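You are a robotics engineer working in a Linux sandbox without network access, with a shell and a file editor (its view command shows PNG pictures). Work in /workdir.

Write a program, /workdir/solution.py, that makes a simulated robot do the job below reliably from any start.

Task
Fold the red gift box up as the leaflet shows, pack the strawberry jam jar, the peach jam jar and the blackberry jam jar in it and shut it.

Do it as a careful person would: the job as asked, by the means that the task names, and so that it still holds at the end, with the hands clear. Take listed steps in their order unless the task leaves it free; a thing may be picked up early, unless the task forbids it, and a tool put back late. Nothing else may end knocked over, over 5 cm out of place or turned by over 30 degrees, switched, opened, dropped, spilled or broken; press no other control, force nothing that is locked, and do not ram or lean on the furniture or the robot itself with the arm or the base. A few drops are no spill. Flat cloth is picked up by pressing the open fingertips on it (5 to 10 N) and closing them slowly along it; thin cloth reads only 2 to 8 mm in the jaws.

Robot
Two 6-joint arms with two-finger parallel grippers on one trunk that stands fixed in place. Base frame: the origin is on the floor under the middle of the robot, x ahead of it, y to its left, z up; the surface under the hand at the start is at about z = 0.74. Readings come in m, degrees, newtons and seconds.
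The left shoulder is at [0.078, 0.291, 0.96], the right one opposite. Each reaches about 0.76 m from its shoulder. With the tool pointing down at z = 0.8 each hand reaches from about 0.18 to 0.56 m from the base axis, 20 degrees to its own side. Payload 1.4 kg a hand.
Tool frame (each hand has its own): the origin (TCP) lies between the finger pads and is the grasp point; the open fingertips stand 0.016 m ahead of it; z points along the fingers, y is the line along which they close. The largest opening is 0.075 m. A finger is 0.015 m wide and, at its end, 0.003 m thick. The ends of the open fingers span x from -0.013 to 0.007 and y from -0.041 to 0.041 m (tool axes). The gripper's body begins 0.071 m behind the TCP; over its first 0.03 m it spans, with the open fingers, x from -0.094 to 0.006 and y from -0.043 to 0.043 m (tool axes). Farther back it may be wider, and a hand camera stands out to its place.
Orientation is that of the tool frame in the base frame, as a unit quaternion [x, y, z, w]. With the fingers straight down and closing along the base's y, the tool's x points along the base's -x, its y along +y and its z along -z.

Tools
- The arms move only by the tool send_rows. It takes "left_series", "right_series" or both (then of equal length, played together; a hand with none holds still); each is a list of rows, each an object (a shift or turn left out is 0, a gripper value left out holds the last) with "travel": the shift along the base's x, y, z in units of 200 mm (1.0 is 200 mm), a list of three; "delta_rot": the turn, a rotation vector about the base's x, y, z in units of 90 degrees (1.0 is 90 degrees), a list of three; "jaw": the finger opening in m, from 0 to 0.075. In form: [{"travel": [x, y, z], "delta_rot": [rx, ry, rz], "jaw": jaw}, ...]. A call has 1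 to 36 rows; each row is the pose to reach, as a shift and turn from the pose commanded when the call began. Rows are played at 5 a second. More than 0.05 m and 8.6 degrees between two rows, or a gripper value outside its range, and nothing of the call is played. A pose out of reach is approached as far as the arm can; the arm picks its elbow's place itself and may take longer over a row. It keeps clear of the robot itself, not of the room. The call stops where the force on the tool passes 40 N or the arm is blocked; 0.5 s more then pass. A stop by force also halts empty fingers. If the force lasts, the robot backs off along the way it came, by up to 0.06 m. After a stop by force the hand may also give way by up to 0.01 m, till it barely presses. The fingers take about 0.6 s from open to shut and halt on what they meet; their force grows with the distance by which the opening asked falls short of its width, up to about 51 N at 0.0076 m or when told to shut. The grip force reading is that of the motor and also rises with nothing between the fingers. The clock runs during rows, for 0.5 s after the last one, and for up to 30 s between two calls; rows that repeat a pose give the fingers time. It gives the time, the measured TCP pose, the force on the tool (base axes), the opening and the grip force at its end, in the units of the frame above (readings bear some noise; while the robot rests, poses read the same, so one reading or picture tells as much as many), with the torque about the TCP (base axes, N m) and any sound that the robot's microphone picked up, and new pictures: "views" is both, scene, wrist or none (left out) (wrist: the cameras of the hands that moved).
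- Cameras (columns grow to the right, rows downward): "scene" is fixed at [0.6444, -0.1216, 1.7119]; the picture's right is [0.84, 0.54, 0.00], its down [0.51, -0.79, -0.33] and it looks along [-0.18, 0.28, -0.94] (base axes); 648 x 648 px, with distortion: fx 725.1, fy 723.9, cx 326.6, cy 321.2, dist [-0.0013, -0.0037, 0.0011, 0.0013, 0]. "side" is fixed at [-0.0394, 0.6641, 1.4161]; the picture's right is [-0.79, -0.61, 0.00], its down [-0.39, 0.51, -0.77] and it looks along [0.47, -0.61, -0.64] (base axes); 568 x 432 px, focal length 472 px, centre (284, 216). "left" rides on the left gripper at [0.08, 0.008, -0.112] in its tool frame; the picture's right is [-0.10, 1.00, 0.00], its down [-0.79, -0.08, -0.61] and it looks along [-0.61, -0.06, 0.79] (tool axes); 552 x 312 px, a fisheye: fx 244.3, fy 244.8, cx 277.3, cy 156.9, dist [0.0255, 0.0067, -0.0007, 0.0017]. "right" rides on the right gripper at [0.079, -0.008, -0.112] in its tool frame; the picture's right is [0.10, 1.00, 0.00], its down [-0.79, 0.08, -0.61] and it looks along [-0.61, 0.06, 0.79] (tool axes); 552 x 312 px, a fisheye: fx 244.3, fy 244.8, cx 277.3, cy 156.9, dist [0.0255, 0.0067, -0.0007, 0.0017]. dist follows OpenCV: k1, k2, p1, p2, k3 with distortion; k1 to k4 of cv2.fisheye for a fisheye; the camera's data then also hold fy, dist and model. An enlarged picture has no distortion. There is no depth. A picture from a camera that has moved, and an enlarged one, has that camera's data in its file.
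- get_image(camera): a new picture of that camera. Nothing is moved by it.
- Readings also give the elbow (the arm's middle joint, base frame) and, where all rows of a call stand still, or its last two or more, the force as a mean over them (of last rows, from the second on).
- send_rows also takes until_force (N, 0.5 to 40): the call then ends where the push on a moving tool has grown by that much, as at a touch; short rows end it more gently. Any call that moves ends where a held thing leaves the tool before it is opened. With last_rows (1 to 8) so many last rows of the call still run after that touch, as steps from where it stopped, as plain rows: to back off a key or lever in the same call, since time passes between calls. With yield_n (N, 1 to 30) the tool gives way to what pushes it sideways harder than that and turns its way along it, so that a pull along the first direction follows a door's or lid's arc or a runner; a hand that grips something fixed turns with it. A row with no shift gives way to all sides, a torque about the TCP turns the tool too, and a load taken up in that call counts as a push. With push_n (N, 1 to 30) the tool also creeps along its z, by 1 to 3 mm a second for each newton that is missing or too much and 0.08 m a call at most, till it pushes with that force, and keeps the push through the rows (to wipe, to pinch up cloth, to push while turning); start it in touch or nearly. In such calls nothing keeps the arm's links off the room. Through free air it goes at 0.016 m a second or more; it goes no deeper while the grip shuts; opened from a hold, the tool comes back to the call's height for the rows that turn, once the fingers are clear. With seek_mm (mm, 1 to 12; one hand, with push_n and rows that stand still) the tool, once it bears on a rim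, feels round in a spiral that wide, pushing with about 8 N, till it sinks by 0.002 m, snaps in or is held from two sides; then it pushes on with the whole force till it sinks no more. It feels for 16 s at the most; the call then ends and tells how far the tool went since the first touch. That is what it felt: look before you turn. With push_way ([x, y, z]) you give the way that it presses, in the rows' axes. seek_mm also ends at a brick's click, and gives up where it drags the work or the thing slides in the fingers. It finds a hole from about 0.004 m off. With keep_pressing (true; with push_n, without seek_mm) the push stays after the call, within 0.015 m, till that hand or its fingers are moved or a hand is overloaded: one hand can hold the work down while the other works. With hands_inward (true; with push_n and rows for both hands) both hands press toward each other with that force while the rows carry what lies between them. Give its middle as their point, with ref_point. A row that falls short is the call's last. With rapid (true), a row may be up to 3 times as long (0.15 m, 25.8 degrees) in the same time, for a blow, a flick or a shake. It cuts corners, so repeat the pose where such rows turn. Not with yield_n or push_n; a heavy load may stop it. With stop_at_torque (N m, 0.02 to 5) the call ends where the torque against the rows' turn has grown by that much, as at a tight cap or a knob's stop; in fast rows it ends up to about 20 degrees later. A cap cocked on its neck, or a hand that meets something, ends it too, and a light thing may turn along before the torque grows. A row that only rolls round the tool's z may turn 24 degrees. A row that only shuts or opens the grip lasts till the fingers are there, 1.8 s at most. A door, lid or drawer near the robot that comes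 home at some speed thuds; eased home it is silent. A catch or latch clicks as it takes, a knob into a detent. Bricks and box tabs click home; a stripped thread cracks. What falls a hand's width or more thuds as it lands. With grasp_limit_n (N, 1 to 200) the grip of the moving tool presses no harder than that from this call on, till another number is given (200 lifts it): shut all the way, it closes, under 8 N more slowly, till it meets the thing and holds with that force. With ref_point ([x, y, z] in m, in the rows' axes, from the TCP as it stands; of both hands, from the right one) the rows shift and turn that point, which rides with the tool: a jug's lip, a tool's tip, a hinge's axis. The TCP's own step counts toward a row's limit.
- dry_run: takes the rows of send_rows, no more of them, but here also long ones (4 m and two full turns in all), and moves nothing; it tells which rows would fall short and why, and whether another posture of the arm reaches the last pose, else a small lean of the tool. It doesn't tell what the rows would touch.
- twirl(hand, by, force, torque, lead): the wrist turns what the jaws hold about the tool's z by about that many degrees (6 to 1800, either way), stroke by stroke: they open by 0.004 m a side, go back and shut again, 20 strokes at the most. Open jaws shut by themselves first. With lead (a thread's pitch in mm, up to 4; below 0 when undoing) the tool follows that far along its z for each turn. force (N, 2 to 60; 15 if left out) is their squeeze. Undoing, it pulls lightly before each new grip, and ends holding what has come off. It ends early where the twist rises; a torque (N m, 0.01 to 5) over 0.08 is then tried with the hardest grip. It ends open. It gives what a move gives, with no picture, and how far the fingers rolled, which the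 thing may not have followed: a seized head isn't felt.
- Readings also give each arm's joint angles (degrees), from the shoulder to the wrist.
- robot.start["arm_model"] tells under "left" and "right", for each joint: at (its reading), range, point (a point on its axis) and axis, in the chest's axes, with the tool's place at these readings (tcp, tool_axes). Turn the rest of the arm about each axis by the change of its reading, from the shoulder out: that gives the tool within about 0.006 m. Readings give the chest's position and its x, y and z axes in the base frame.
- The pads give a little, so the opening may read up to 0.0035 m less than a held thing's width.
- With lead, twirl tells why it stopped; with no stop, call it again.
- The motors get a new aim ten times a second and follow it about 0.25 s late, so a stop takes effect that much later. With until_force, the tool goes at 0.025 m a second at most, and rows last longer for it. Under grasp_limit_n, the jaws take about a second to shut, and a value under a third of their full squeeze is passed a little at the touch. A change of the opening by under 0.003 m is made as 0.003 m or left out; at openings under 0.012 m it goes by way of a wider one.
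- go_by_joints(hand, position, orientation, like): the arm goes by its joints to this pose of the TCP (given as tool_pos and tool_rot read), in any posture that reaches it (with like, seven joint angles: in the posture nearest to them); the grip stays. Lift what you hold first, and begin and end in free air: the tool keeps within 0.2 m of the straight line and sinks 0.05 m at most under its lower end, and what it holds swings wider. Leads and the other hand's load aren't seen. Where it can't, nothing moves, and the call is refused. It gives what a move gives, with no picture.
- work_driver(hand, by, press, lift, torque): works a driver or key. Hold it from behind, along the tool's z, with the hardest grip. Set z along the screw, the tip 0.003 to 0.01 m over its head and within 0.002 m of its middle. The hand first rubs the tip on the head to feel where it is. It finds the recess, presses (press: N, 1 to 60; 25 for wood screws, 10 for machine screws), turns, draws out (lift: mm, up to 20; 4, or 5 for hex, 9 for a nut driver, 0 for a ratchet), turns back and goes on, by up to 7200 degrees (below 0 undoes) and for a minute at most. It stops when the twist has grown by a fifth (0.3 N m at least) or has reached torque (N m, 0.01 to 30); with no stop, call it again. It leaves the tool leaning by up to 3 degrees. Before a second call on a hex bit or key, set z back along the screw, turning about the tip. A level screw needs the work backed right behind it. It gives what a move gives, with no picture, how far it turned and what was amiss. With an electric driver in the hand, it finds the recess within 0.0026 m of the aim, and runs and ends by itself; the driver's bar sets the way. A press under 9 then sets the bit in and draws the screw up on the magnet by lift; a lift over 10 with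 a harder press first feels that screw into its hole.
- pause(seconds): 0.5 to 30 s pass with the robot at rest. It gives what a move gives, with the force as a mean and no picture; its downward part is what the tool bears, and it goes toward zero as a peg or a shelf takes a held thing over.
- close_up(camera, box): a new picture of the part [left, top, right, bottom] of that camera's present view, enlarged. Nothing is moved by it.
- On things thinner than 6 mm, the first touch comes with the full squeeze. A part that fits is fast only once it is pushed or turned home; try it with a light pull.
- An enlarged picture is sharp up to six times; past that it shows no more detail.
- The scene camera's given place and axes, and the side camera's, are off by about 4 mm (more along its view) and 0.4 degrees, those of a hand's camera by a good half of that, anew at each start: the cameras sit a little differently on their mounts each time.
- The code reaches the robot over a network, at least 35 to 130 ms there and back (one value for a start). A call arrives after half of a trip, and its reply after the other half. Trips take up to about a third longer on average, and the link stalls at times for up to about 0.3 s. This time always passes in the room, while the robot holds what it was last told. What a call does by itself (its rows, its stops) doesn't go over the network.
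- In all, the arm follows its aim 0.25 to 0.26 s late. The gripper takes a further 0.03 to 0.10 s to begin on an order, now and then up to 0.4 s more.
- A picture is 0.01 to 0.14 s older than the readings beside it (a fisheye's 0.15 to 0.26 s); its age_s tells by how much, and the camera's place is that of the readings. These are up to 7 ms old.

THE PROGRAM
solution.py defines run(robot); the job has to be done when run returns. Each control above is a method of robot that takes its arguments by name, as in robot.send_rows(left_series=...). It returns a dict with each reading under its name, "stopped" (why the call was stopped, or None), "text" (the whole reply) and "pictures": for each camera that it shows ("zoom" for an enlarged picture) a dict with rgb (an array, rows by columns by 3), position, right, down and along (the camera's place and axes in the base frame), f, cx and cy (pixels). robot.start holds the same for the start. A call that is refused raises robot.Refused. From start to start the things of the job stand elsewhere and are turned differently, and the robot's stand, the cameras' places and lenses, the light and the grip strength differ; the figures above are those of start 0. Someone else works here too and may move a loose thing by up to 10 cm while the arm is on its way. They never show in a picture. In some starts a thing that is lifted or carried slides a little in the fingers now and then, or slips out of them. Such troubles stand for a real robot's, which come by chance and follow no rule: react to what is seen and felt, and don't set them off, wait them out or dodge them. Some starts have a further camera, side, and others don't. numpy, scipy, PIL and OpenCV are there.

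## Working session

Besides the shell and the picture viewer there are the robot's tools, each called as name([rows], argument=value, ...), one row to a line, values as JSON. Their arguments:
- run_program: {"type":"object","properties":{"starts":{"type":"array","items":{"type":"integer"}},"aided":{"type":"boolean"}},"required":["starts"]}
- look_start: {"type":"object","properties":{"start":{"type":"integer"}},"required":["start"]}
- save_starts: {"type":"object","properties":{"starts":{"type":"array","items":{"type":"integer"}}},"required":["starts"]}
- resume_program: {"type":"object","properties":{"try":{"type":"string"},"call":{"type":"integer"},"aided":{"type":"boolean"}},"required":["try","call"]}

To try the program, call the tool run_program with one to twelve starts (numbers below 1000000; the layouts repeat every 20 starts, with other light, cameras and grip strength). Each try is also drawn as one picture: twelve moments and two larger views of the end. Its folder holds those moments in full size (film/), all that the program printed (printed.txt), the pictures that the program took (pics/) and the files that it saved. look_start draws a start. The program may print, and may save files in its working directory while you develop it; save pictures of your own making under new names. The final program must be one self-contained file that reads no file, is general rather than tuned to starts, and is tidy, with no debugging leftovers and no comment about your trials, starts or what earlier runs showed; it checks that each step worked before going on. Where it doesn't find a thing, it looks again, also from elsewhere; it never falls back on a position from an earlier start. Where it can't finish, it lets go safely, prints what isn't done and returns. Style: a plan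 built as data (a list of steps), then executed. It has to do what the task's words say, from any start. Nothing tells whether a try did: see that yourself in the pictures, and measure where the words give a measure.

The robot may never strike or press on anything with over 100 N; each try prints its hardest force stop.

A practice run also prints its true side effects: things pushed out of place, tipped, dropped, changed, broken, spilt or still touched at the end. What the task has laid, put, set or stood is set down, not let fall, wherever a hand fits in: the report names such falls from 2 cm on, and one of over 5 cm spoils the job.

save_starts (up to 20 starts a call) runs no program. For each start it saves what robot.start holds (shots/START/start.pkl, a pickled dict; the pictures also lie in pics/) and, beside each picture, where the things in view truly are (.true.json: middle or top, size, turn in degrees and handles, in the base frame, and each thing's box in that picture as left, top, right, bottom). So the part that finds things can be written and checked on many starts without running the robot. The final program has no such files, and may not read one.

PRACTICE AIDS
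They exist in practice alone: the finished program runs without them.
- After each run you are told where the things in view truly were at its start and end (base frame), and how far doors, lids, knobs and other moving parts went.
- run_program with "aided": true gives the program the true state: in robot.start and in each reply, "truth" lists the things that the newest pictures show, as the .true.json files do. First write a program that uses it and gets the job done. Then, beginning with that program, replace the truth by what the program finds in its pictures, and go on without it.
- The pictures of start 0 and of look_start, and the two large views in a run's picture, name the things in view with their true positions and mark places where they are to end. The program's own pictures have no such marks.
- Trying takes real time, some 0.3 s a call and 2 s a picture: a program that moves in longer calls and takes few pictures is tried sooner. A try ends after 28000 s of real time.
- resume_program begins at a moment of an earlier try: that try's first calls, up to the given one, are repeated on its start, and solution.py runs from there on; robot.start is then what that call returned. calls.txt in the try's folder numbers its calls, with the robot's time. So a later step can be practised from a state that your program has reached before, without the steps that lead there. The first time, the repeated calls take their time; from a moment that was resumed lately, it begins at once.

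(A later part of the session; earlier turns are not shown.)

```bash
cd /workdir; cat src/a_geometry.py src/c_box.py src/e_rig.py
```

```text
"""Fold the red gift box, pack the three jam jars in it and shut it.

Lengths are in mm, angles in degrees, forces in N.  Poses are 4 x 4 matrices.
The box frame has x along the box (to its right), y toward the lid and z up
from the table.  An end of the box is -1 (left) or +1 (right).
"""
from collections import Counter, namedtuple
from contextlib import suppress
from functools import lru_cache
from itertools import product

import cv2
import numpy as np
from numpy.linalg import inv, norm
from scipy.sparse.csgraph import dijkstra
from scipy.spatial import cKDTree
from scipy.spatial.distance import cdist
from scipy.spatial.transform import Rotation

TABLE = 740.0
X, Y, Z = np.eye(3)
HANDS = ('left', 'right')
OTHER = {'left': 'right', 'right': 'left'}


class Trouble(Exception):
    """A step did not go as planned; it may be tried again."""


# ---------------------------------------------------------------- geometry

def unit(v):
    v = np.asarray(v, float)
    return v / (norm(v, axis=-1, keepdims=True) + 1e-12)


def sin(angle):
    return np.sin(np.radians(angle))


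def cos(angle):
    return np.cos(np.radians(angle))


def heading(angle):
    return np.array([cos(angle), sin(angle), 0.0])


def rot(axis, angle):
    x, y, z = axis
    K = np.array([[0, -z, y], [z, 0, -x], [-y, x, 0.0]])
    return np.eye(3) + sin(angle) * K + (1 - cos(angle)) * K @ K


def turn_of(R):
    return np.degrees(Rotation.from_matrix(R).as_rotvec())


def pose(R=np.eye(3), p=(0, 0, 0)):
    T = np.eye(4)
    T[:3, :3], T[:3, 3] = R, p
    return T


def shift(*p):
    return pose(p=np.hstack(p))


def twist(x):
    return pose(rot(unit(x[3:]), norm(x[3:])), x[:3])


def apply(T, points):
    return np.asarray(points, float) @ T[:3, :3].T + T[:3, 3]


def on_table(x, y, yaw):
    return pose(rot(Z, yaw), (x, y, TABLE))


def place_of(T):
    return np.array([T[0, 3], T[1, 3], np.degrees(np.arctan2(T[1, 0], T[0, 0]))])


def apart(A, B):
    """Distance and angle between two poses."""
    return norm(B[:3, 3] - A[:3, 3]), norm(turn_of(B[:3, :3] @ A[:3, :3].T))


def blend(A, B, t):
    w = turn_of(B[:3, :3] @ A[:3, :3].T)
    return pose(rot(unit(w), t * norm(w)) @ A[:3, :3], A[:3, 3] + t * (B[:3, 3] - A[:3, 3]))


def polyline(corners, step):
    return np.vstack([np.linspace(a, b, int(norm(np.subtract(b, a)) / step) + 1, endpoint=False)
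                      for a, b in zip(corners, corners[1:])] + [corners[-1]])


def solve_robustly(residuals, start, scale, spread, mean=0.0, rounds=3):
    """Least squares that discounts outliers, with a Gaussian prior on the unknowns."""
    x, spread = np.array(start, float), np.asarray(spread, float)
    for _ in range(rounds):
        r = residuals(x)
        J = np.array([(residuals(x + d) - r) / 1e-3 for d in np.eye(len(x)) * 1e-3]).T
        w = 1 / (scale ** 2 + r ** 2)
        H = J.T @ (J * w[:, None]) + np.diag(spread ** -2.0)
        x = x - np.linalg.solve(H, J.T @ (w * r) + (x - mean) / spread ** 2)
    return x, residuals(x), np.sqrt(np.diag(inv(H)))


# ---------------------------------------------------------------- the box

Panel = namedtuple('Panel', 'parent crease axis outline')
END = {-1: 'L', 1: 'R'}
HAND_AT = {-1: 'left', 1: 'right'}
CARD = 3.0


def cut_blank():
    """The panels of the flat blank, each after the one that it hangs on."""
    def across(half):
        return half + [(-x, y) for x, y in half[::-1] if x]

    def along(half):
        return half + [(x, -y) for x, y in half[::-1]]
    panels = {
        'base': (None, (0, 0), X, across([(90.7, -46.6), (90.7, 46.6)])),
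        'front': ('base', (0, -46.6), -X,
                  across([(0, -93.4), (5.4, -95), (9.3, -99), (11, -104.2), (87.5, -104.2), (87.5, -46.6)])),
        'back': ('base', (0, 46.6), X, across([(87.5, 46.6), (87.5, 104.4)])),
        'lid': ('back', (0, 104.4), X, across([(80, 104.4), (80, 194.6)])),
        'tuck': ('lid', (0, 194.6), X,
                 across([(74.6, 194.6), (74.6, 223), (73, 231.8), (68.3, 238.8), (61.3, 243.6), (52.4, 245.2)]))}
    ear = [(87.4, 49.8), (125.4, 49.8), (129.4, 53.9), (129.4, 86.5), (104.6, 101.1), (87.4, 102.2)]
    wing = [(79.4, 107.2), (87, 108.6), (95.5, 112.2), (103.5, 117.8), (112, 125.5), (120, 134.5),
            (127.9, 145.2), (127.9, 170.2), (79.4, 187.3)]
    for e, end in END.items():
        for name, parent, crease, outline in (
                ('front ear', 'front', 87.4, [(x, -y) for x, y in ear]),
                ('back ear', 'back', 87.4, ear),
                ('wing', 'lid', 79.4, wing),
                ('outer', 'base', 90.7, along([(90.7, 46.8), (96, 47.8), (149.2, 47.8)])),
                ('top', 'outer' + end, 149.2, along([(149.2, 43.7), (155.7, 43.7)])),
                ('inner', 'top' + end, 155.7, along([(155.7, 43.7), (211, 40.7), (211, 10), (214, 8.2)]))):
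            panels[name + end] = (parent, (e * crease, 0), -e * Y, [(e * x, y) for x, y in outline])
    for name, (parent, crease, axis, outline) in panels.items():
        anticlockwise = int(np.sign(cv2.contourArea(np.array(outline, 'f4'), True)))
        panels[name] = Panel(parent, np.r_[crease, CARD / 2], axis,
                             np.array([(*p, CARD / 2) for p in outline[::anticlockwise]]))
    return panels


def fill(outline, step=5):
    """Points all over a panel."""
    low, high = outline.min(0), outline.max(0)
    contour = outline[:, :2].astype('f4')
    grid = [(x, y, CARD / 2) for x in np.arange(low[0], high[0], step) for y in np.arange(low[1], high[1], step)
            if cv2.pointPolygonTest(contour, (float(x), float(y)), False) > 0]
    return np.vstack([polyline([*outline, outline[0]], step), *grid])


def stretches():
    """The panels' rims in short pieces: their ends, their panel's number, whether they are cut and not creased."""
    for number, (name, panel) in enumerate(PANELS.items()):
        creases = [p for other, p in PANELS.items() if p.parent and name in (other, p.parent)]
        rim = polyline([*panel.outline, panel.outline[0]], 7)
        for ends in np.stack([rim[:-1], rim[1:]], 1):
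            yield ends, number, all(norm(np.cross(ends - p.crease, p.axis)) > 0.2 for p in creases)


PANELS = cut_blank()
FACES = {name: fill(panel.outline) for name, panel in PANELS.items()}
RIM, OWNER, CUT = map(np.array, zip(*stretches()))
FLAT = {}       # the angles of the folds, by panel; one that is left out is flat


def frames(angles, B=np.eye(4)):
    """For each panel, the move that takes it from the flat blank to where it is."""
    out = {}
    for name, panel in PANELS.items():
        R = rot(panel.axis, angles.get(name, 0))
        out[name] = out.get(panel.parent, B) @ pose(R, panel.crease - R @ panel.crease)
    return out


def surface(angles, B=np.eye(4)):
    return np.vstack([apply(T, FACES[name]) for name, T in frames(angles, B).items()])


def lineage(name):
    return [name] + lineage(PANELS[name].parent) if name else []


def slope_of(name, angles):
    return sum(angles.get(panel, 0) for panel in lineage(name))


def face(name, angles):
    """A panel's crease, its direction away from the crease and its inner normal, in the box frame."""
    panel, T = PANELS[name], frames(angles)[name]
    return apply(T, panel.crease), T[:3, :3] @ np.cross(Z, panel.axis), T[:3, 2]


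# ---------------------------------------------------------------- moving

Aim = namedtuple('Aim', 'T push jaw', defaults=(FREE, None))


def lean(toward, tilt, camera):
    """Tool axes: the fingers point down, tilted toward a level direction; the camera's side is given."""
    x = unit([camera[0], camera[1], 0])
    return rot(np.cross(unit([toward[0], toward[1], 0]), Z), tilt) @ np.c_[x, np.cross(-Z, x), -Z]


def at(place, R, point=TIP, force=None, jaw=None):
    """The aim that puts a point of the tool at a place, pushing there with a force."""
    push = FREE if force is None else np.r_[force, np.cross(R @ point, force) / 1000]
    return Aim(pose(R, place - R @ point), push, jaw)


def fingertip(R, toward, gap, corner=0):
    """The end of the pad of the finger that lies toward a direction."""
    return TIP + [corner, np.sign(R[:, 1] @ toward) * gap / 2, 0]


def placed(B, aim):
    return Aim(B @ aim.T, (aim.push.reshape(2, 3) @ B[:3, :3].T).ravel(), aim.jaw)


def backed(aim, distance):
    """The same aim, drawn back along the fingers and without its push."""
    return Aim(aim.T @ shift(0, 0, -distance), FREE, aim.jaw)


def raised(aim, height):
    return Aim(shift(0, 0, height) @ aim.T, FREE, aim.jaw)


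class Rig:
    """Both arms, and the calls that move them."""

    def __init__(self, robot):
        self.robot = robot
        self.arms = {side: Arm(robot.start, side) for side in HANDS}
        self.clicks = 0
        self.adrift = set()     # the hands whose commanded pose is known only roughly

    def move(self, hand, aims, speed=20, spin=5, rest=2, **options):
        """Take the tool through the aims on straight lines, by at most speed mm and spin degrees a row."""
        arm, rows = self.arms[hand], []
        last, row = Aim(arm.aim, arm.row.push, arm.row.jaw), arm.row
        for aim in aims:
            aim = aim._replace(jaw=last.jaw if aim.jaw is None else aim.jaw)
            distance, angle = apart(last.T, aim.T)
            count = int(np.ceil(max(distance / speed, angle / spin, norm((aim.push - last.push)[:3]) / 2.5,
                                    abs(aim.jaw - last.jaw) / max(speed, 5), 0.1)))
            steps = np.arange(1, count + 1.0)
            if rest and aim.T is aims[-1].T and distance > 8 * count:
                steps = np.insert(steps, -1, count - 0.25)
            for t in steps / count:
                push = last.push + t * (aim.push - last.push)
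                q = arm.solve(blend(last.T, aim.T, t), row.q, row.way, push)
                way = np.clip(row.way + (q - row.q) / 0.12, -1, 1)
                jaw = last.jaw + t * (aim.jaw - last.jaw)
                row = arm.make_row(q, way, push, jaw if aim.jaw or jaw > LEAST_SHUT else 0)
                rows.append(row)
            last = aim
        return self.play({hand: rows + [row] * rest}, **options)

    def swing(self, routes, jaw=None, rest=2, **options):
        """Take free arms through postures, joint by joint; the fingers go to jaw at the end."""
        plans = {}
        for hand, route in routes.items():
            arm = self.arms[hand]
            if hand in self.adrift:
                self.anchor(hand)
            arm.bias, row, plans[hand] = np.zeros(6), arm.row, []
            for goal in route:
                for q in np.linspace(row.q, goal, int(abs(goal - row.q).max() / 6.5) + 2)[1:]:
                    way = np.clip(row.way + (q - row.q) / 0.12, -1, 1)
                    row = arm.make_row(q, way, FREE, row.jaw)
                    plans[hand].append(row)
                plans[hand].append(row)
            plans[hand].append(row if jaw is None else row._replace(jaw=jaw))
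        count = max(map(len, plans.values())) + rest - 2
        return self.play({hand: rows + rows[-1:] * (count - len(rows)) for hand, rows in plans.items()}, **options)

    def grip(self, hand, jaw, force=200, rows=4):
        """Move the fingers alone; gives the opening at which they end."""
        arm = self.arms[hand]
        self.play({hand: [arm.row._replace(jaw=jaw)] * rows}, grasp_limit_n=force)
        return arm.gap

    def settle(self, hand, tolerance=2.5, limit=1):
        """Nudge an arm until its fingertips are where they are aimed, by at most limit degrees a joint."""
        arm = self.arms[hand]
        for _ in range(3):
            if norm(apply(arm.now, TIP) - apply(arm.aim, TIP)) < tolerance:
                break
            row, miss = arm.row, arm.row.q - arm.q
            off = abs(miss) > 0.2
            arm.bias = np.clip(arm.bias + (miss - 0.15 * np.sign(miss)) * (off & (miss * row.way > 0)), -limit, limit)
            self.play({hand: [arm.make_row(row.q, np.where(off, np.sign(miss), row.way), row.push, row.jaw)] * 2})

    def anchor(self, hand):
        """Rows count from the pose last commanded, which a stop leaves unknown: command a known one."""
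        arm = self.arms[hand]
        T, like = arm.row.command, np.zeros(7)
        like[JOINTS] = arm.q
        try:
            arm.read(self.robot.go_by_joints(hand=hand, position=list(T[:3, 3] / 1000), like=list(like),
                                             orientation=list(Rotation.from_matrix(T[:3, :3]).as_quat())))
            self.adrift.discard(hand)
        except self.robot.Refused:
            pass

    def play(self, plans, slips=3, **options):
        """Send the hands' rows, in as many calls as it takes; go on after a stop for card shifting in the fingers."""
        queue, commands = [], {hand: self.arms[hand].row.command for hand in plans}
        for rows in zip(*plans.values()):
            rows = dict(zip(plans, rows))
            count = int(max(max(np.divide(apart(commands[h], rows[h].command), (46, 8.2))) for h in rows)) + 1
            queue += [{h: row._replace(command=blend(commands[h], row.command, k / count)) for h, row in rows.items()}
                      for k in range(1, count + 1)]
            commands = {h: row.command for h, row in rows.items()}
        while queue:
            batch = queue[:36]
            series = {hand + '_series': [self.order(hand, rows[hand]) for rows in batch] for hand in plans}
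            reply = self.robot.send_rows(**series, **options)
            for arm in self.arms.values():
                arm.read(reply)
            for hand, row in batch[-1].items():
                self.arms[hand].row = row
            self.clicks += 'click' in str(reply.get('heard'))
            stop = reply['stopped'] or next((key for key in reply if 'out of reach' in key), None)
            if not stop:
                queue = queue[36:]
                continue
            for hand in HANDS if reply['stopped'] else plans:
                arm = self.arms[hand]
                before, arm.row = arm.row, Row(read_pose(reply, hand), arm.q, np.zeros(6), FREE, arm.row.jaw)
                self.adrift.add(hand)
                if hand not in plans and before.push.any() and slips:
                    self.play({hand: [before] * 2}, 0)
            if 'left the tool' not in stop or not slips:
                raise Trouble(stop)
            done = int(''.join(filter(str.isdigit, stop.split('row')[-1][:4])) or 1)
            rest = queue[min(done, len(batch)) - 1:]
            return self.play({hand: [rows[hand] for rows in rest] for hand in plans}, slips - 1, **options)

    def order(self, hand, row):
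        start = self.arms[hand].row.command
        return {'travel': list((row.command[:3, 3] - start[:3, 3]) / 200),
                'delta_rot': list(turn_of(row.command[:3, :3] @ start[:3, :3].T) / 90),
                'jaw': float(row.jaw) / 1000}
```

```bash
cd /workdir; cat src/b_arm.py src/f_room.py
```

```text
# ---------------------------------------------------------------- the arms

JOINTS = [0, 1, 3, 4, 5, 6]
STIFFNESS = np.array([80, 80, 80, 10, 10, 10.0])      # of the joints, N m per radian
LINK_WEIGHTS = np.array([1.47, 0.98, 0.47, 0.4, 0.7]) * 9.81
# How far a joint trails its command: by friction, by more of it for each N m, by weight that is not made up for.
FRICTION = np.array([0.31, 0.1, 0.1, 0.6, 0.54, 0.6])
GEAR_FRICTION = np.array([0, 0.118, 0.16, 0.78, 0.9, 0.7])
DROOP = np.array([0, 0.008, 0.043, 0, 0, 0])
# What lies between a motor's reading and its link: sag per N m, free play, backlash.
SAG = np.array([0, 0.045, 0.01, 0.35, 0.2, 0.3])
PLAY = np.array([0, 0, 0, 0.15, 0.15, 0.15])
BACKLASH = np.array([0.14, 0.06, 0.02, 0.075, 0.09, 0.12])
# The unknowns of an arm: the pose of its foot, its joints' offsets, the pose of its camera.
ERROR_MEAN = np.r_[0, 0, -1.3, 0, -0.8, 0, 0, 0.55, np.zeros(10)]
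ERROR_SPREAD = np.r_[14, 6, 2, 0.25, 0.3, 0.35, 0.35, 0.15, 0.35, 2.2, 1.7, 1.6, 2.3, 1.3, 2, 0.2, 0.2, 0.2]
FREE = np.zeros(6)
TIP = np.array([0, 0, 16.0])
OPEN = 75
LINK_RADIUS = 42
LEAST_SHUT = 9.5    # the fingers may miss an order to shut that comes in small steps
MOST_GIVE = 78      # commanded much farther beyond what it presses on, an arm counts as blocked


def read_pose(reply, side):
    return pose(Rotation.from_quat(reply[side + '_tool_rot']).as_matrix(),
                np.multiply(reply[side + '_tool_pos'], 1000))


def camera_pose(picture):
    axes = np.c_[picture['right'], picture['down'], picture['along']]
    return pose(Rotation.from_matrix(axes).as_matrix(), np.multiply(picture['position'], 1000))


@lru_cache(maxsize=None)
def hand_points(gap):
    """Points on the surface of a hand, in its tool frame."""
    parts = []
    for s in (-1, 1):
        for z, y, back in (((16, -15, -32, -50, -68), (0, 0, 2, 4, 4), (-6, -38, -55, -94, -94)),
                           ((16, -10, -32, -50, -68), (2.5, 7, 18, 27, 27), (-6, -32, -55, -94, -94))):
            for t in (0, 0.33, 0.67, 1):
                parts.append(np.c_[6 + t * (np.array(back) - 6), s * (gap / 2 + np.array(y)), z])
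    rack = max(44, 65 - gap / 2)
    for z, front, back, y in ((-64, 6, -94, 44), (-86, 6, -94, 44), (-68, -5, -85, rack), (-86, -5, -85, rack)):
        parts.append([(front, y, z), (front, -y, z), (back, -y, z), (back, y, z), (front, y, z)])
    parts += [[(-44 + 29 * cos(a), 29 * sin(a), z) for z in (-86, -200)] for a in range(0, 360, 60)]
    parts.append([(-15, 0, -123), (75, 0, -123)])
    parts += [[(85 + x, y, -121 + z) for y in (-19, 19)] for x, z in ((15, 0), (-15, 0), (0, 15), (0, -15))]
    return np.vstack([polyline(part, 13) for part in parts])


class Chain:
    """The kinematics of one arm, as its motors read."""

    def __init__(self, start, side):
        model = start['arm_model'][side]
        chest = pose(np.array(start['chest axes']).T, np.multiply(start['chest position'], 1000))
        self.q0 = np.array(model['at'])[JOINTS]
        self.limits = np.array(model['range'])[JOINTS]
        self.points = apply(chest, np.array(model['point'])[JOINTS] * 1000)
        self.axes = unit(np.array(model['axis'])[JOINTS] @ chest[:3, :3].T)
        axes = Rotation.from_matrix(chest[:3, :3] @ np.array(model['tool_axes']).T).as_matrix()
        self.T0 = pose(axes, apply(chest, np.multiply(model['tcp'], 1000)))

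    def links(self, q):
        """The tool's pose and each joint's place and axis."""
        R, p, points, axes = np.eye(3), np.zeros(3), [], []
        for point, axis, angle in zip(self.points, self.axes, q - self.q0):
            points.append(R @ point + p)
            axes.append(R @ axis)
            Q = rot(axis, angle)
            p, R = p + R @ (point - Q @ point), R @ Q
        return pose(R, p) @ self.T0, np.array(points), np.array(axes)

    def tool(self, q):
        return self.links(q)[0]

    def jacobian(self, q):
        """The tool's pose and its motion (m, radians) for a radian of each joint."""
        T, points, axes = self.links(q)
        return T, np.vstack([np.cross(axes, T[:3, 3] - points).T / 1000, axes.T])

    def load(self, q, push=FREE):
        """Joint torques (N m) from the arm's weight, less those of a push by the tool."""
        T, P, axes = self.links(q)
        centres = np.array([(P[1] + P[2]) / 2, (P[2] + P[3]) / 2, (P[3] + P[4]) / 2, P[5],
                            apply(T, [-35, 0, -110])])
        torque = np.zeros(6)
        for j in range(1, 6):
            lever = LINK_WEIGHTS[j - 1:] @ (centres[j - 1:] - P[j]) / 1000
            torque[j] = axes[j, 1] * lever[0] - axes[j, 0] * lever[1]
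        return torque - self.jacobian(q)[1].T @ push if push.any() else torque

    def reach(self, G, q, rounds=30):
        """Joint angles near q that give the pose G, and by how much they miss it."""
        weight = np.array([1, 1, 1, 0.2, 0.2, 0.2])
        for _ in range(rounds):
            T, J = self.jacobian(q)
            miss = weight * np.r_[(G[:3, 3] - T[:3, 3]) / 1000, np.radians(turn_of(G[:3, :3] @ T[:3, :3].T))]
            if norm(miss) < 2e-5:
                break
            J = J * weight[:, None]
            step = np.degrees(np.linalg.solve(J.T @ J + 1e-5 * np.eye(6), J.T @ miss))
            q = np.clip(q + step * min(1, 25 / (max(abs(step)) + 1e-9)), *self.limits.T)
        return q, norm(miss) * 1000

    def posture(self, G):
        """The elbow-up joint angles for a pose, in closed form; None out of reach."""
        P, A = self.points, self.axes
        out0 = np.cross(A[1], Z)
        out0 *= np.sign(out0 @ (P[3] - P[0]))
        across0, z0, z = np.cross(Z, out0), self.T0[:3, 2], G[:3, 2]
        wrist0 = P[5] + A[5] * ((P[4] - P[5]) @ A[5])
        wrist = apply(G @ inv(self.T0), wrist0)
        out = unit((wrist - P[0]) * [1, 1, 0])

        def plane(v, way):
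            return complex(v @ way, -v[2])
        upper, fore, last = (plane(v, out0) for v in (P[2] - P[1], P[3] - P[2], wrist0 - P[3]))
        hand = plane(z, out) / (abs(plane(z, out)) + 1e-12) * abs(last)
        span = plane(wrist - P[0], out) - plane(P[1] - P[0], out0) - hand
        k = (abs(upper) ** 2 + abs(span) ** 2 - abs(fore) ** 2) / (2 * abs(upper) * abs(span))
        if abs(k) >= 1:
            return None
        elbow = span / abs(span) * abs(upper) * np.exp(-1j * np.arccos(k))
        t = np.angle([elbow / upper, (span - elbow) / fore, hand / last])
        change = np.degrees([np.arctan2(out @ across0, out @ out0), t[0], t[1] - t[0], t[2] - t[1],
                             np.arcsin(z0 @ across0) - np.arcsin(np.clip(z @ np.cross(Z, out), -1, 1)), 0])
        sign = np.sign((A * [Z, across0, across0, across0, np.cross(across0, wrist0 - P[3]), z0]).sum(1))
        change *= sign
        rest = self.tool(self.q0 + change)[:3, :3].T @ G[:3, :3]
        change[5] = sign[5] * np.degrees(np.arctan2(rest[1, 0], rest[0, 0]))
        middle = self.limits.mean(1)
        return (self.q0 + change - middle + 180) % 360 - 180 + middle

    def margin(self, q):
        """How far a posture is from the nearest joint limit, or from an elbow that is nearly straight."""
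        return -99 if q is None else min((q - self.limits[:, 0]).min(), (self.limits[:, 1] - q).min(), q[2] - 32)


Row = namedtuple('Row', 'command q way push jaw')


class Arm:
    """One arm: where its tool truly is, and what to command to get it somewhere."""

    def __init__(self, start, side):
        self.side, self.chain = side, Chain(start, side)
        self.errors = ERROR_MEAN
        self.mount = inv(read_pose(start, side)) @ camera_pose(start['pictures'][side])
        self.read(start)
        self.row = Row(read_pose(start, side), self.q, np.zeros(6), FREE, OPEN)
        self.bias, self.cargo = np.zeros(6), np.zeros((0, 3))

    def read(self, reply):
        coarse = np.array(reply[self.side + '_joint angles'], float)[JOINTS]
        self.q = self.chain.reach(read_pose(reply, self.side), coarse, 4)[0]
        self.gap = reply[self.side + '_finger_gap'] * 1000
        self.squeeze = reply[self.side + '_grasp_force']

    def true_pose(self, q, way=0.0, push=FREE, errors=None):
        """The tool's true pose at readings q; way tells how each joint last turned."""
        e = self.errors if errors is None else errors
        load = self.chain.load(q, push)
        bent = q + e[6:12] + SAG * (load - [0, 8, 5, 0, 0, 0]) + PLAY * np.tanh(load / 0.1) - BACKLASH * way
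        foot = shift(self.chain.points[0])
        return foot @ twist(e[:6]) @ inv(foot) @ self.chain.tool(bent)

    def camera(self, q, way, push=FREE, errors=None):
        e = self.errors if errors is None else errors
        return self.true_pose(q, way, push, e) @ twist(e[12:]) @ self.mount

    @property
    def now(self):
        return self.true_pose(self.q, self.row.way, self.row.push)

    @property
    def aim(self):
        return self.true_pose(self.row.q, self.row.way, self.row.push)

    def posture(self, G):
        """About the readings at which the tool truly has the pose G; None out of reach."""
        q = self.chain.posture(G @ shift(0, 0, -10))
        return q if q is None else self.chain.posture(G @ inv(self.true_pose(q)) @ self.chain.tool(q))

    def solve(self, G, q, way=0.0, push=FREE):
        """The readings near q at which the tool truly has the pose G."""
        for _ in range(3):
            q, miss = self.chain.reach(G @ inv(self.true_pose(q, way, push)) @ self.chain.tool(q), q)
        if miss > 3:
            raise Trouble(f'out of the {self.side} arm\'s reach')
        return q

    def make_row(self, q, way, push, jaw):
        """Command beyond q by what joint friction and the wanted push take up."""
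        load = self.chain.load(q, push)
        lag = way * (FRICTION + GEAR_FRICTION * abs(load)) - DROOP * load
        T, J = self.chain.jacobian(q)
        give = np.degrees(J.T @ push / STIFFNESS)
        give *= min(1, MOST_GIVE / (apart(T, self.chain.tool(q + give))[0] + 1e-9))
        return Row(self.chain.tool(q + lag + give + self.bias), q, way, push, jaw)

    def body(self, q, gap):
        """Points on the hand and what it carries, and points along the middle of the links."""
        joints = self.chain.links(q)[1]
        links = np.vstack([np.linspace(a, b, 8) for a, b in zip(joints[1:5], joints[2:6])])
        return apply(self.true_pose(q), np.vstack([hand_points(round(gap)), self.cargo])), links


# ---------------------------------------------------------------- the room

class Room:
    """The table's front edge, the loose jars, and how far each spot is from something low or tall."""
    CELL = 5
    XS, YS = np.arange(100, 860, CELL), np.arange(-700, 800, CELL)
    LOW, TALL = TABLE + 14, TABLE + 230

    def __init__(self):
        self.edge, self.jars = 0.0, {}
        self.taken = self.low = np.zeros((len(self.XS), len(self.YS)), bool)
        self.measure()

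    def survey(self, view, known):
        """Map what is neither bare table nor among the known pixels; the tray is what lies under the jars."""
        def mapped(image):
            return view.from_above(image, self.XS, self.YS, TABLE) > 0.5
        buff = is_buff(view.rgb)
        warm, yellow, green = (c / np.median(c[buff]) for c in (hues(view.rgb)[0] + 1, hues(view.rgb)[1], view.rgb[..., 1]))
        bare = mapped(buff & (warm < 1.085) & (yellow > 0.62) & (green > 0.5))
        seen = mapped(np.ones(buff.shape)) & ~mapped(known)
        ahead = abs(self.YS) < 450
        share = (bare & seen)[:, ahead].sum(1) / (seen[:, ahead].sum(1) + 5)
        self.edge = self.XS[np.argmax(share > 0.5)]
        taken = (seen & ~bare & (self.XS[:, None] > self.edge + 10)).astype('u1')
        taken = cv2.morphologyEx(taken, cv2.MORPH_CLOSE, np.ones((5, 5)))
        self.taken = cv2.morphologyEx(taken, cv2.MORPH_OPEN, np.ones((4, 4))) > 0
        cells = np.stack(np.meshgrid(self.XS, self.YS, indexing='ij'), -1)
        self.low = np.any([norm(cells - jar[:2], axis=2) < 115 for jar in self.jars.values()], axis=0)
        self.measure()

    def measure(self):
        self.spaces = [np.minimum(cv2.distanceTransform((~(self.taken & kind)).astype('u1'), cv2.DIST_L2, 5), 99)
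                       * self.CELL for kind in (self.low, ~self.low)]

    def clearance(self, points):
        """Each point's distance from the things on the table."""
        i, j = (np.clip(np.round((points[..., k] - axis[0]) / self.CELL), 0, len(axis) - 1).astype(int)
                for k, axis in enumerate((self.XS, self.YS)))
        things = [(space[i, j], top) for space, top in zip(self.spaces, (self.LOW, self.TALL))]
        things += [(norm(points[..., :2] - top[:2], axis=-1) - JAR_WIDTH / 2, top[2]) for top in self.jars.values()]
        return np.min([np.hypot(np.maximum(beside, 0), np.maximum(points[..., 2] - top, 0))
                       for beside, top in things], axis=0)


class Space:
    """What one arm has to keep clear of."""

    def __init__(self, job, hand):
        self.arm, self.room, other = job.arms[hand], job.room, job.arms[OTHER[hand]]
        self.shoulders = np.array([arm.chain.points[0, :2] for arm in job.arms.values()])
        box = np.zeros((1, 3)) if job.B is None else surface(job.angles, job.B)
        self.obstacles = list(zip(map(cKDTree, (*other.body(other.q, other.gap), box)), (18, 18 + LINK_RADIUS, CARD / 2)))

    def from_trunk(self, q, gap):
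        """How far the hand stays out of the space that the robot keeps free round its stand and shoulders."""
        points = apply(self.arm.chain.tool(q), hand_points(round(gap)))
        stand = np.hypot(np.maximum(points[:, 0] - 155, 0), np.maximum(points[:, 2] - 895, 0)) - 18
        columns = np.hypot(cdist(points[:, :2], self.shoulders).min(1), np.maximum(points[:, 2] - 1050, 0)) - 100
        return min(stand.min(), columns.min())

    def ease(self, aims):
        """The least room (mm, or degrees of a joint) that the arm has at these aims, box and other arm aside."""
        least = np.inf
        for aim in aims:
            q, gap = self.arm.posture(aim.T), aim.jaw or 0
            if q is None:
                return -99
            points = apply(aim.T, hand_points(round(gap))[::2])
            wrist = self.arm.chain.links(q)[1][3:]
            least = min(least, self.arm.chain.margin(q), self.from_trunk(q, gap) + 5,
                        self.room.clearance(points).min() - 3, self.room.clearance(wrist).min() - LINK_RADIUS + 5)
        return least

    def from_other_arm(self, q, gap):
        return min(tree.query(points)[0].min() - radius - thickness
                   for points, radius in zip(self.arm.body(q, gap), (0, LINK_RADIUS))
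                   for tree, thickness in self.obstacles[:2])

    def clearance(self, q, gap):
        hand, links = self.arm.body(q, gap)
        found = [hand[:, 2].min() - TABLE, self.from_trunk(q, gap) + 8]
        for points, radius in ((hand, 0), (links, LINK_RADIUS)):
            found.append(self.room.clearance(points).min() - radius)
            for tree, thickness in self.obstacles:
                near = tree.query(points, distance_upper_bound=radius + thickness + 30)[0].min()
                found.append(near - radius - thickness)
        return min(found)

    def route(self, start, goal, gap):
        """Postures that lead from start to goal, with straight joint moves between them."""
        chain, stops = self.arm.chain, [start, goal]
        for q in (start, goal):
            T = chain.tool(q)
            level = (T[:3, 3] - chain.points[0]) * [1, 1, 0]
            upright = pose(lean(X, 0, -level), T[:3, 3])
            home = (np.array([330, chain.points[0, 1] * 1.25, 1000]) - T[:3, 3])
            for back, move, straighten in ((45, 0 * Z, 0), (0, 50 * Z, 0), (50, 60 * Z, 0), (110, 20 * Z, 0),
                                           (0, 130 * Z, 0.3), (40, 170 * Z, 0.6), (0, home, 0), (0, home, 1)):
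                stops.append(chain.posture(shift(move) @ blend(T, upright, straighten) @ shift(0, 0, -back)))
        for t, up in product((0.3, 0.7), (0, 70)):
            stops.append(chain.posture(shift(0, 0, up) @ blend(chain.tool(start), chain.tool(goal), t)))
        stops = np.array(stops[:2] + [q for q in stops[2:] if chain.margin(q) > 3])
        at_ends = np.array([self.clearance(q, gap) for q in (start, goal)]) - 2
        weight = np.array([8, 8, 6, 4, 4, 1.5])     # about how many mm the hand goes for a degree of each joint

        def is_free(a, b, slack):
            way = np.linspace(a, b, int(norm((b - a) * weight) / 18) + 2)
            needed = np.minimum(14, (at_ends + 0.12 * cdist(way * weight, stops[:2] * weight)).min(1)) - slack
            return all(self.clearance(way[k], gap) > needed[k] for k in np.argsort(np.arange(len(way)) % 4))
        for slack in (0, 4, 9):
            costs, free = cdist(stops, stops, 'chebyshev') + 10, set()
            while (before := dijkstra(costs, indices=0, return_predecessors=True)[1])[1] >= 0:
                path = [1]
                while path[0]:
                    path.insert(0, before[path[0]])
                for leg in zip(path, path[1:]):
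                    if leg not in free and not is_free(*stops[list(leg)], slack):
                        costs[leg] = np.inf
                        break
                    free.add(leg)
                else:
                    return stops[path[1:]]
        raise Trouble(f'no free way for the {self.arm.side} arm')
```

```bash
cd /workdir; cat src/g_job.py src/y_plan.py
```

```text
# ---------------------------------------------------------------- the job

# A hold is left by its way_out, or else by backing off; leaves gives the folds after that.
Hold = namedtuple('Hold', 'what way_out leaves back_off', defaults=(None, {}, 55))
Station = namedtuple('Station', 'place angles uses')    # where the box is wanted, its shape, the hands' poses there


def expect(fact, otherwise):
    if not fact:
        raise Trouble(otherwise)


def parking(hand):
    s = 1 if hand == 'left' else -1
    return Aim(pose(lean(X, 0, (-0.6, -0.8 * s)), (230, 540 * s, 980)))


def lookout(hand):
    s = 1 if hand == 'left' else -1
    return Aim(pose(lean(X, 0, (-0.8, 0.6 * s)), (330, 300 * s, 1010)))


class Job:
    """What the robot knows, and the moves that the steps share.  Aims are given in the box frame."""

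    def __init__(self, robot):
        self.robot, self.rig, self.room = robot, Rig(robot), Room()
        self.arms = self.rig.arms
        self.scene, self.scene_fix = robot.start['pictures']['scene'], np.eye(4)
        self.B, self.angles = None, dict(FLAT)
        self.seen = {}              # the folds as they last showed in a picture
        self.locked = set()         # the folds that cannot move any more
        self.home = None            # the place of the station last gone to, and where the box was put for it
        self.holds = {}             # how each hand is holding the box
        self.jar = None             # the jar in the right hand, and the aim at which it was taken
        self.working = None         # the hand that last went to work
        self.done = set()           # the steps that have run to their end
        self.so_far_so_good = None  # tells whether what the present step builds on still holds

    # ---- looking

    def arms_in(self, view, hands=HANDS):
        """The pixels that the arms may cover."""
        mask = np.zeros(view.evidence.shape, 'u1')
        for arm in map(self.arms.get, hands):
            for points, radius in zip(arm.body(arm.q, arm.gap), (25, 65)):
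                for pixel, sight in zip(view.project(points), points - view.T[:3, 3]):
                    if sight @ view.T[:3, 2] > 0:
                        centre = tuple(int(c) for c in np.clip(pixel, -999, 1999))
                        cv2.circle(mask, centre, int(radius * view.picture['f'] / norm(sight)), 1, -1)
        return mask > 0

    def view(self, camera, box=None):
        """A new picture, or an enlarged part of one; what may be an arm is not taken for the table."""
        if box:
            picture = self.robot.close_up(camera=camera, box=box)['pictures']['zoom']
        else:
            picture = self.robot.get_image(camera=camera)['pictures'][camera]
        arm = self.arms.get(camera)
        view = View(picture, arm.camera(arm.q, arm.row.way, arm.row.push) if arm else self.scene_fix @ camera_pose(picture))
        view.evidence[self.arms_in(view, set(HANDS) - {camera}) & (view.evidence < 0)] = 0
        return view

    def close_up(self, points):
        """An enlarged scene picture of these points."""
        whole = View(self.scene, self.scene_fix @ camera_pose(self.scene))
        pixels = whole.project(points)
        half = min(np.ptp(pixels, axis=0).max() / 2 + 14, whole.size.min() / 2 - 1)
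        middle = np.clip((pixels.min(0) + pixels.max(0)) / 2, half, whole.size - 1 - half)
        return self.view('scene', [int(edge) for edge in (*(middle - half), *(middle + half))])

    def views_all_round(self):
        """Pictures of the table: from above, then from each free hand, and from above with that hand out of the way."""
        yield self.view('scene')
        for hand in HANDS:
            if hand not in self.holds:
                self.travel(hand, lookout(hand))
                yield self.view(hand)
                self.travel(hand, parking(hand))
                yield self.view('scene')

    def fit_at(self, place, *more_views):
        views = [self.close_up(surface(self.angles, on_table(*place))), *more_views]
        if self.working and not self.arms[self.working].row.push.any():
            views.append(self.view(self.working))
        doubts = {name: 2 if name in self.locked else 10 for name in self.angles}
        former = {name: self.seen.get(name, 0) for name, angle in self.angles.items()
                  if abs(angle - self.seen.get(name, 0)) > 12 and name not in self.locked}
        fit = Fit(views, place, self.angles, doubts, former)
        if apart(fit.B, on_table(*place))[0] > 12:
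            fit = Fit(views, place_of(fit.B), self.angles, doubts, former)
        return fit

    def look(self):
        """See where the box is and how far its panels are folded; search for it if it is not where it was."""
        last = None if self.B is None else place_of(self.B)
        fit, views = last is not None and self.fit_at(last), self.views_all_round()
        while not fit or fit.share < 0.58:
            view = next(views, None)
            expect(view, 'the box is not in sight')
            fit = self.fit_at(search_box(view, self.angles, last), *[view] * view.is_on_hand)
        self.B, self.angles = fit.B, fit.angles
        self.seen.update({name: angle for name, angle in fit.angles.items() if fit.doubts[name] < 7})

    def look_for_jar(self, name):
        """The middle of a jar's lid: where it last was, or else anywhere on the table."""
        def closely(top):
            return find_lid(self.close_up(top + [[70, 70, 0], [-70, -70, 0], [70, -70, 0], [-70, 70, 0]]), name, top, 45)
        top = closely(self.room.jars.pop(name)) if name in self.room.jars else None
        for view in self.views_all_round() if top is None else ():
            top = find_lid(view, name, np.array([420, 0, TABLE + 4 + JAR_HEIGHT]), 550)
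            if top is not None and (top := closely(top)) is not None:
                break
        expect(top is not None, f'the {name} jam jar is not in sight')
        self.room.jars[name] = top
        return top

    # ---- moving

    def tool(self, hand):
        return inv(self.B) @ self.arms[hand].now

    def move(self, hand, aims, **options):
        return self.rig.move(hand, [placed(self.B, aim) for aim in aims], **options)

    def travel(self, hand, aim):
        """Go through free air to an aim in the base frame."""
        arm = self.arms[hand]
        q = arm.posture(aim.T)
        expect(q is not None, f'out of the {hand} arm\'s reach')
        if OTHER[hand] not in self.holds and Space(self, hand).from_other_arm(q, arm.gap) < 15:
            self.park(OTHER[hand])
        route = Space(self, hand).route(arm.row.q, arm.solve(aim.T, q), arm.gap)
        limit = {} if aim.jaw is None else {'grasp_limit_n': 200 if aim.jaw else 10}
        self.rig.swing({hand: route}, aim.jaw, **limit)

    def approach(self, hand, aim):
        """Go to an aim near the box and look; follow the box if it is no longer where it was."""
        self.let_go(hand)
        self.working = hand
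        for _ in range(4):
            self.travel(hand, placed(self.B, aim))
            self.look()
            expect(self.so_far_so_good(), 'the box is not as it was left')
            if apart(self.arms[hand].aim, self.B @ aim.T)[0] < 12:
                return
        raise Trouble('the box does not stay put')

    def park(self, hand):
        self.let_go(hand)
        if apart(self.arms[hand].aim, parking(hand).T)[0] > 60:
            self.travel(hand, parking(hand))
        if self.working == hand:
            self.working = None

    def pinch(self, hand, force, low=1.2, high=4.2):
        """Shut the fingers, and check that they hold something of about this thickness."""
        gap = self.rig.grip(hand, 0, force, rows=5)
        if gap > low and abs(self.arms[hand].squeeze - min(force, 51)) > 12:
            self.rig.grip(hand, gap + 6)
            gap = self.rig.grip(hand, 0, force, rows=5)
        expect(low < gap < high, f'the {hand} fingers shut to {gap:.1f} mm')

    def holding(self, hand):
        return self.holds[hand].what if hand in self.holds else None

    def release(self, hand):
        """Stop pressing, then open the fingers a little."""
        arm = self.arms[hand]
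        if arm.row.push.any():
            self.rig.move(hand, [Aim(arm.now)], rest=0)
        if arm.gap > 1:
            wanted = min(arm.gap + 25, OPEN)
            expect(self.rig.grip(hand, wanted) > wanted - 5, f'the {hand} fingers do not open')

    def let_go(self, hand):
        """End a hold and draw back."""
        hold = self.holds.pop(hand, None)
        if not hold:
            return
        self.angles.update(hold.leaves)
        if hold.way_out:
            self.move(hand, hold.way_out, speed=10, rest=0, grasp_limit_n=200)
        else:
            self.release(hand)
            self.rig.move(hand, [backed(Aim(self.arms[hand].aim), hold.back_off)], speed=14, rest=0)

    def recover(self):
        """Let go of the box, with the working hand first, and see what state it is in."""
        for hand in sorted(HANDS, key=lambda hand: hand != self.working):
            arm = self.arms[hand]
            with suppress(Trouble):
                if self.jar and hand == 'right':
                    self.rig.move(hand, [Aim(shift(0, 0, max(0, TABLE + 105 - arm.now[2, 3])) @ arm.now)])
                elif hand in self.holds or Space(self, hand).clearance(arm.q, arm.gap) < 10:
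                    self.holds.setdefault(hand, Hold('nothing'))
                    self.let_go(hand)
        with suppress(Trouble):
            self.look()

    # ---- where the box is put

    def room_for_box(self, B, angles):
        """How far the box at B is from other things, and from tipping off the table."""
        return min(self.room.clearance(surface(angles, B)[::5]).min(), B[0, 3] - self.room.edge - 35)

    def choose_place(self, station):
        """The place nearest to a station's own at which the box and the arms have room for its work."""
        spaces = {hand: Space(self, hand) for hand in HANDS}
        offsets = np.array(list(product(range(-60, 61, 10), range(-60, 76, 15), (-10, -5, 0, 5, 10))))
        costs = norm(offsets * [0.06, 0.04, 0.25], axis=1)
        best, best_worth = None, -np.inf
        for k in np.argsort(costs):
            B = on_table(*(station.place + offsets[k]))
            worth = min(8, self.room_for_box(B, station.angles) * 2 - 16) - costs[k]
            for hand, aim in station.uses:
                if worth > best_worth:
                    worth = min(worth, spaces[hand].ease([placed(B, aim)]) - costs[k])
            if worth > best_worth:
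                best, best_worth = station.place + offsets[k], worth
            if 8 - costs[k] < best_worth:
                break
        return best

    def carry(self, hand, goal):
        """Slide the box to a place, by the hold that a hand has on it."""
        arm, start, space = self.arms[hand], place_of(self.B), Space(self, hand)
        aim = Aim(self.tool(hand) if arm.row.push.any() else inv(self.B) @ arm.aim)

        def way(lead, turn_lead):
            t = np.linspace(0, 1, 13)[:, None]
            return [on_table(*place) for place in start + (goal - start) * (1 - (1 - t) ** [1, lead, turn_lead])]

        def room(places):
            return min(15, *(min(self.room_for_box(B, self.angles), space.ease([placed(B, aim)]) + 6)
                             for B in places[1:-1]))
        places = max((way(*leads) for leads in ((1, 1), (2, 1), (4, 0.8), (1, 2), (0.7, 3))), key=room)
        try:
            self.rig.move(hand, [placed(shift(0, 0, 2.5) @ B, aim) for B in places] + [placed(places[-1], aim)], speed=15)
        finally:
            self.B = on_table(*place_of(arm.now @ inv(aim.T)))


# ---------------------------------------------------------------- the plan

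def uses(hand, *aims):
    return [(hand, aim) for aim in aims]


def crease_uses(panel):
    gap = CREASES[panel][1]
    return uses('left', on_crease(panel, -3, 60, gap), on_crease(panel, -3, 4, gap), on_crease(panel, 55, 6, gap))


def pinch_uses(pinch, shapes):
    return uses('left', pinch.over({pinch.panel: 20}), pinch.astride({pinch.panel: 20}), *map(pinch.aim, shapes))


def end_uses(e):
    """The poses of the hand that folds the ears and creases the flap at one end, and of the one that holds."""
    ears = [on_ear(e, wall, angle) for wall in ('front', 'back') for angle in (0, 50, 90, 130, 175)]
    return uses(HAND_AT[-e], CLAMPS[-e].aim({'front': 90}), CLAMPS[-e].over({'front': 80})) + uses(
        HAND_AT[e], *ears, on_ear(e, 'back', 0, 60), scoop(e, 0, 20, 32, 16, 5), backed(scoop(e, 0, 20, 32, 16, 5), 50),
        scoop(e, 70, 55, 32, 22), deep_pinch(e, 42, 50, 60), deep_pinch(e, 0, 105, 0))


def roll_uses(e):
    start = before_roll(e, 22)
    return uses(HAND_AT[e], raised(backed(start, 45), 35), start, rising(e, 88), prop(e, 97, -7, 9, 36))


WALLS_UP = {'front': 85, 'back': 80, 'tuck': 20}
BUILT = {**WALLS_UP, **{name + end: 90 for name in ('front ear', 'back ear', 'outer', 'top', 'inner') for end in 'LR'}}

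FOR_FRONT = Station(np.array([375, 220, -5]), FLAT, crease_uses('front') + pinch_uses(
    FRONT_PINCH, [{'front': angle} for angle in (90, 120, 146)]))
FOR_BACK = Station(np.array([385, 160, -24]), {'front': 83}, crease_uses('tuck') + uses(
    'right', on_base(6), on_base(75)) + pinch_uses(TUCK_PINCH, map(back_shape, (30, 65, 100, 125, 150))))
FOR_FLAPS = Station(np.array([375, 225, -90]), WALLS_UP, crease_uses('innerL') + crease_uses('innerR') + uses(
    'left', TUCK_PINCH.aim(WALLS_UP)) + end_uses(1))
FOR_SIDES = Station(np.array([383, 202, -89]), {**WALLS_UP, 'outerR': 22, 'topR': 46, 'innerR': 17},
                    end_uses(-1) + roll_uses(-1) + roll_uses(1) + uses(
    'right', backed(on_lid_edge(1, 56, 2, 44), 80), on_lid_edge(1, 56, 2, 44), on_lid_edge(1, 74, 2),
    on_lid_edge(1, 94, 3)))
FOR_JARS = Station(np.array([385, 100, -90]), BUILT, uses('right', on_side(1), *(
    raised(in_slot(slot, 35 if slot > 0 else 45), up) for slot in SLOTS.values() for up in (0, 75))) + [
    (HAND_AT[e], aim) for e in END for aim in (backed(on_wing(e, UPRIGHT, 0, 46), 45), on_wing(e, UPRIGHT, 90, 46),
                                               on_wing(e, UPRIGHT, 172, 8))] + uses(
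    'left', placed(shift(0, 16, 0), on_tuck(-5, 22)), round_tuck(28, 100, 0), round_tuck(64, 120, 0)))

# A step is finished when its check says so (without one: when it has run to its end) and its folds are at least so far.
Step = namedtuple('Step', 'what action arguments folds check', defaults=((), {}, None))
SIDES = {-1: 'left', 1: 'right'}


def at_station(station):
    return Step('move the box to where the hands can work on it', bring, (station,), check=is_brought)


def lifting(what, panel):
    return Step(f'lift the {what} off the table', lift_flap, (panel,), check=is_lifted)


def end_steps(e):
    return [*(Step(f'fold the {SIDES[e]} {wall} ear in', fold_ear, (e, wall), {f'{wall} ear{END[e]}': 76})
              for wall in ('back', 'front')),
            Step(f'crease the {SIDES[e]} side flap', crease_top, (e,), {'outer' + END[e]: 8})]


def jar_steps(name):
    return [Step(f'take the {name} jam jar', take_jar, (name,), check=is_taken),
            Step(f'stand the {name} jam jar in the box', set_jar, (name,), check=is_packed)]


# The plan, in stages.  Within a stage, a step that has come undone is done again.
PLAN = [
    [Step('find the blank and the jars', survey),
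     *(Step(f'calibrate the {hand} arm', calibrate, (hand,)) for hand in HANDS[::-1])],
    [at_station(FOR_FRONT), lifting('front wall', 'front'), Step('fold the front wall up', raise_front, (), {'front': 55})],
    [at_station(FOR_BACK), lifting('tuck flap', 'tuck'), Step('fold the back wall up', raise_back, (), {'back': 50})],
    [at_station(FOR_FLAPS), *(lifting(f'{SIDES[e]} side flap', 'inner' + END[e]) for e in (1, -1)), *end_steps(1)],
    [at_station(FOR_SIDES), *end_steps(-1)],
    [at_station(FOR_SIDES), *(Step(f'roll the {SIDES[e]} side wall in and lock it', build_side, (e,), check=is_locked) for e in END)],
    [at_station(FOR_JARS), *(step for name in SLOTS for step in jar_steps(name))],
    [at_station(FOR_JARS), *(Step(f'fold the {SIDES[e]} lid wing', fold_wing, (e,), {'wing' + END[e]: 80}) for e in (1, -1)),
     Step('let go of the wings', clear_hands, check=are_clear)],
    [at_station(FOR_JARS), Step('shut the lid', shut_lid), Step('take the hands away', clear_hands, check=are_clear)],
]
TRIES = 5


def is_finished(job, step):
    ran = step.check(job, *step.arguments) if step.check else step.what in job.done
    return ran and all(job.angles.get(name, 0) >= least for name, least in step.folds.items())


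def perform(job, step):
    job.done.discard(step.what)
    try:
        step.action(job, *step.arguments)
        if step.folds and job.working not in job.holds:
            job.look()
        job.done.add(step.what)
    except (Trouble, job.robot.Refused) as trouble:
        print(f'Could not {step.what}: {trouble}.')
        job.recover()


def work_through(job, stage):
    """Do the first unfinished step of a stage until none is left; gives the steps that could not be done."""
    def unfinished():
        return [k for k, step in enumerate(stage) if not is_finished(job, step)]
    tries = Counter()
    job.so_far_so_good = lambda: all(k >= left[0] for k in unfinished())
    while (left := unfinished()) and tries[left[0]] < TRIES:
        tries[left[0]] += 1
        perform(job, stage[left[0]])
    return [stage[k] for k in left]


def give_up(job, steps):
    with suppress(Trouble):
        put_back(job)
    job.recover()
    for hand in HANDS:
        with suppress(Trouble):
            job.park(hand)
    print('Not done:', '; '.join(dict.fromkeys(step.what for step in steps)) + '.')


def run(robot):
    job = Job(robot)
    for number, stage in enumerate(PLAN):
        if left := work_through(job, stage):
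            return give_up(job, left + [step for later in PLAN[number + 1:] for step in later])
    print('The box is folded, packed and shut.')
```

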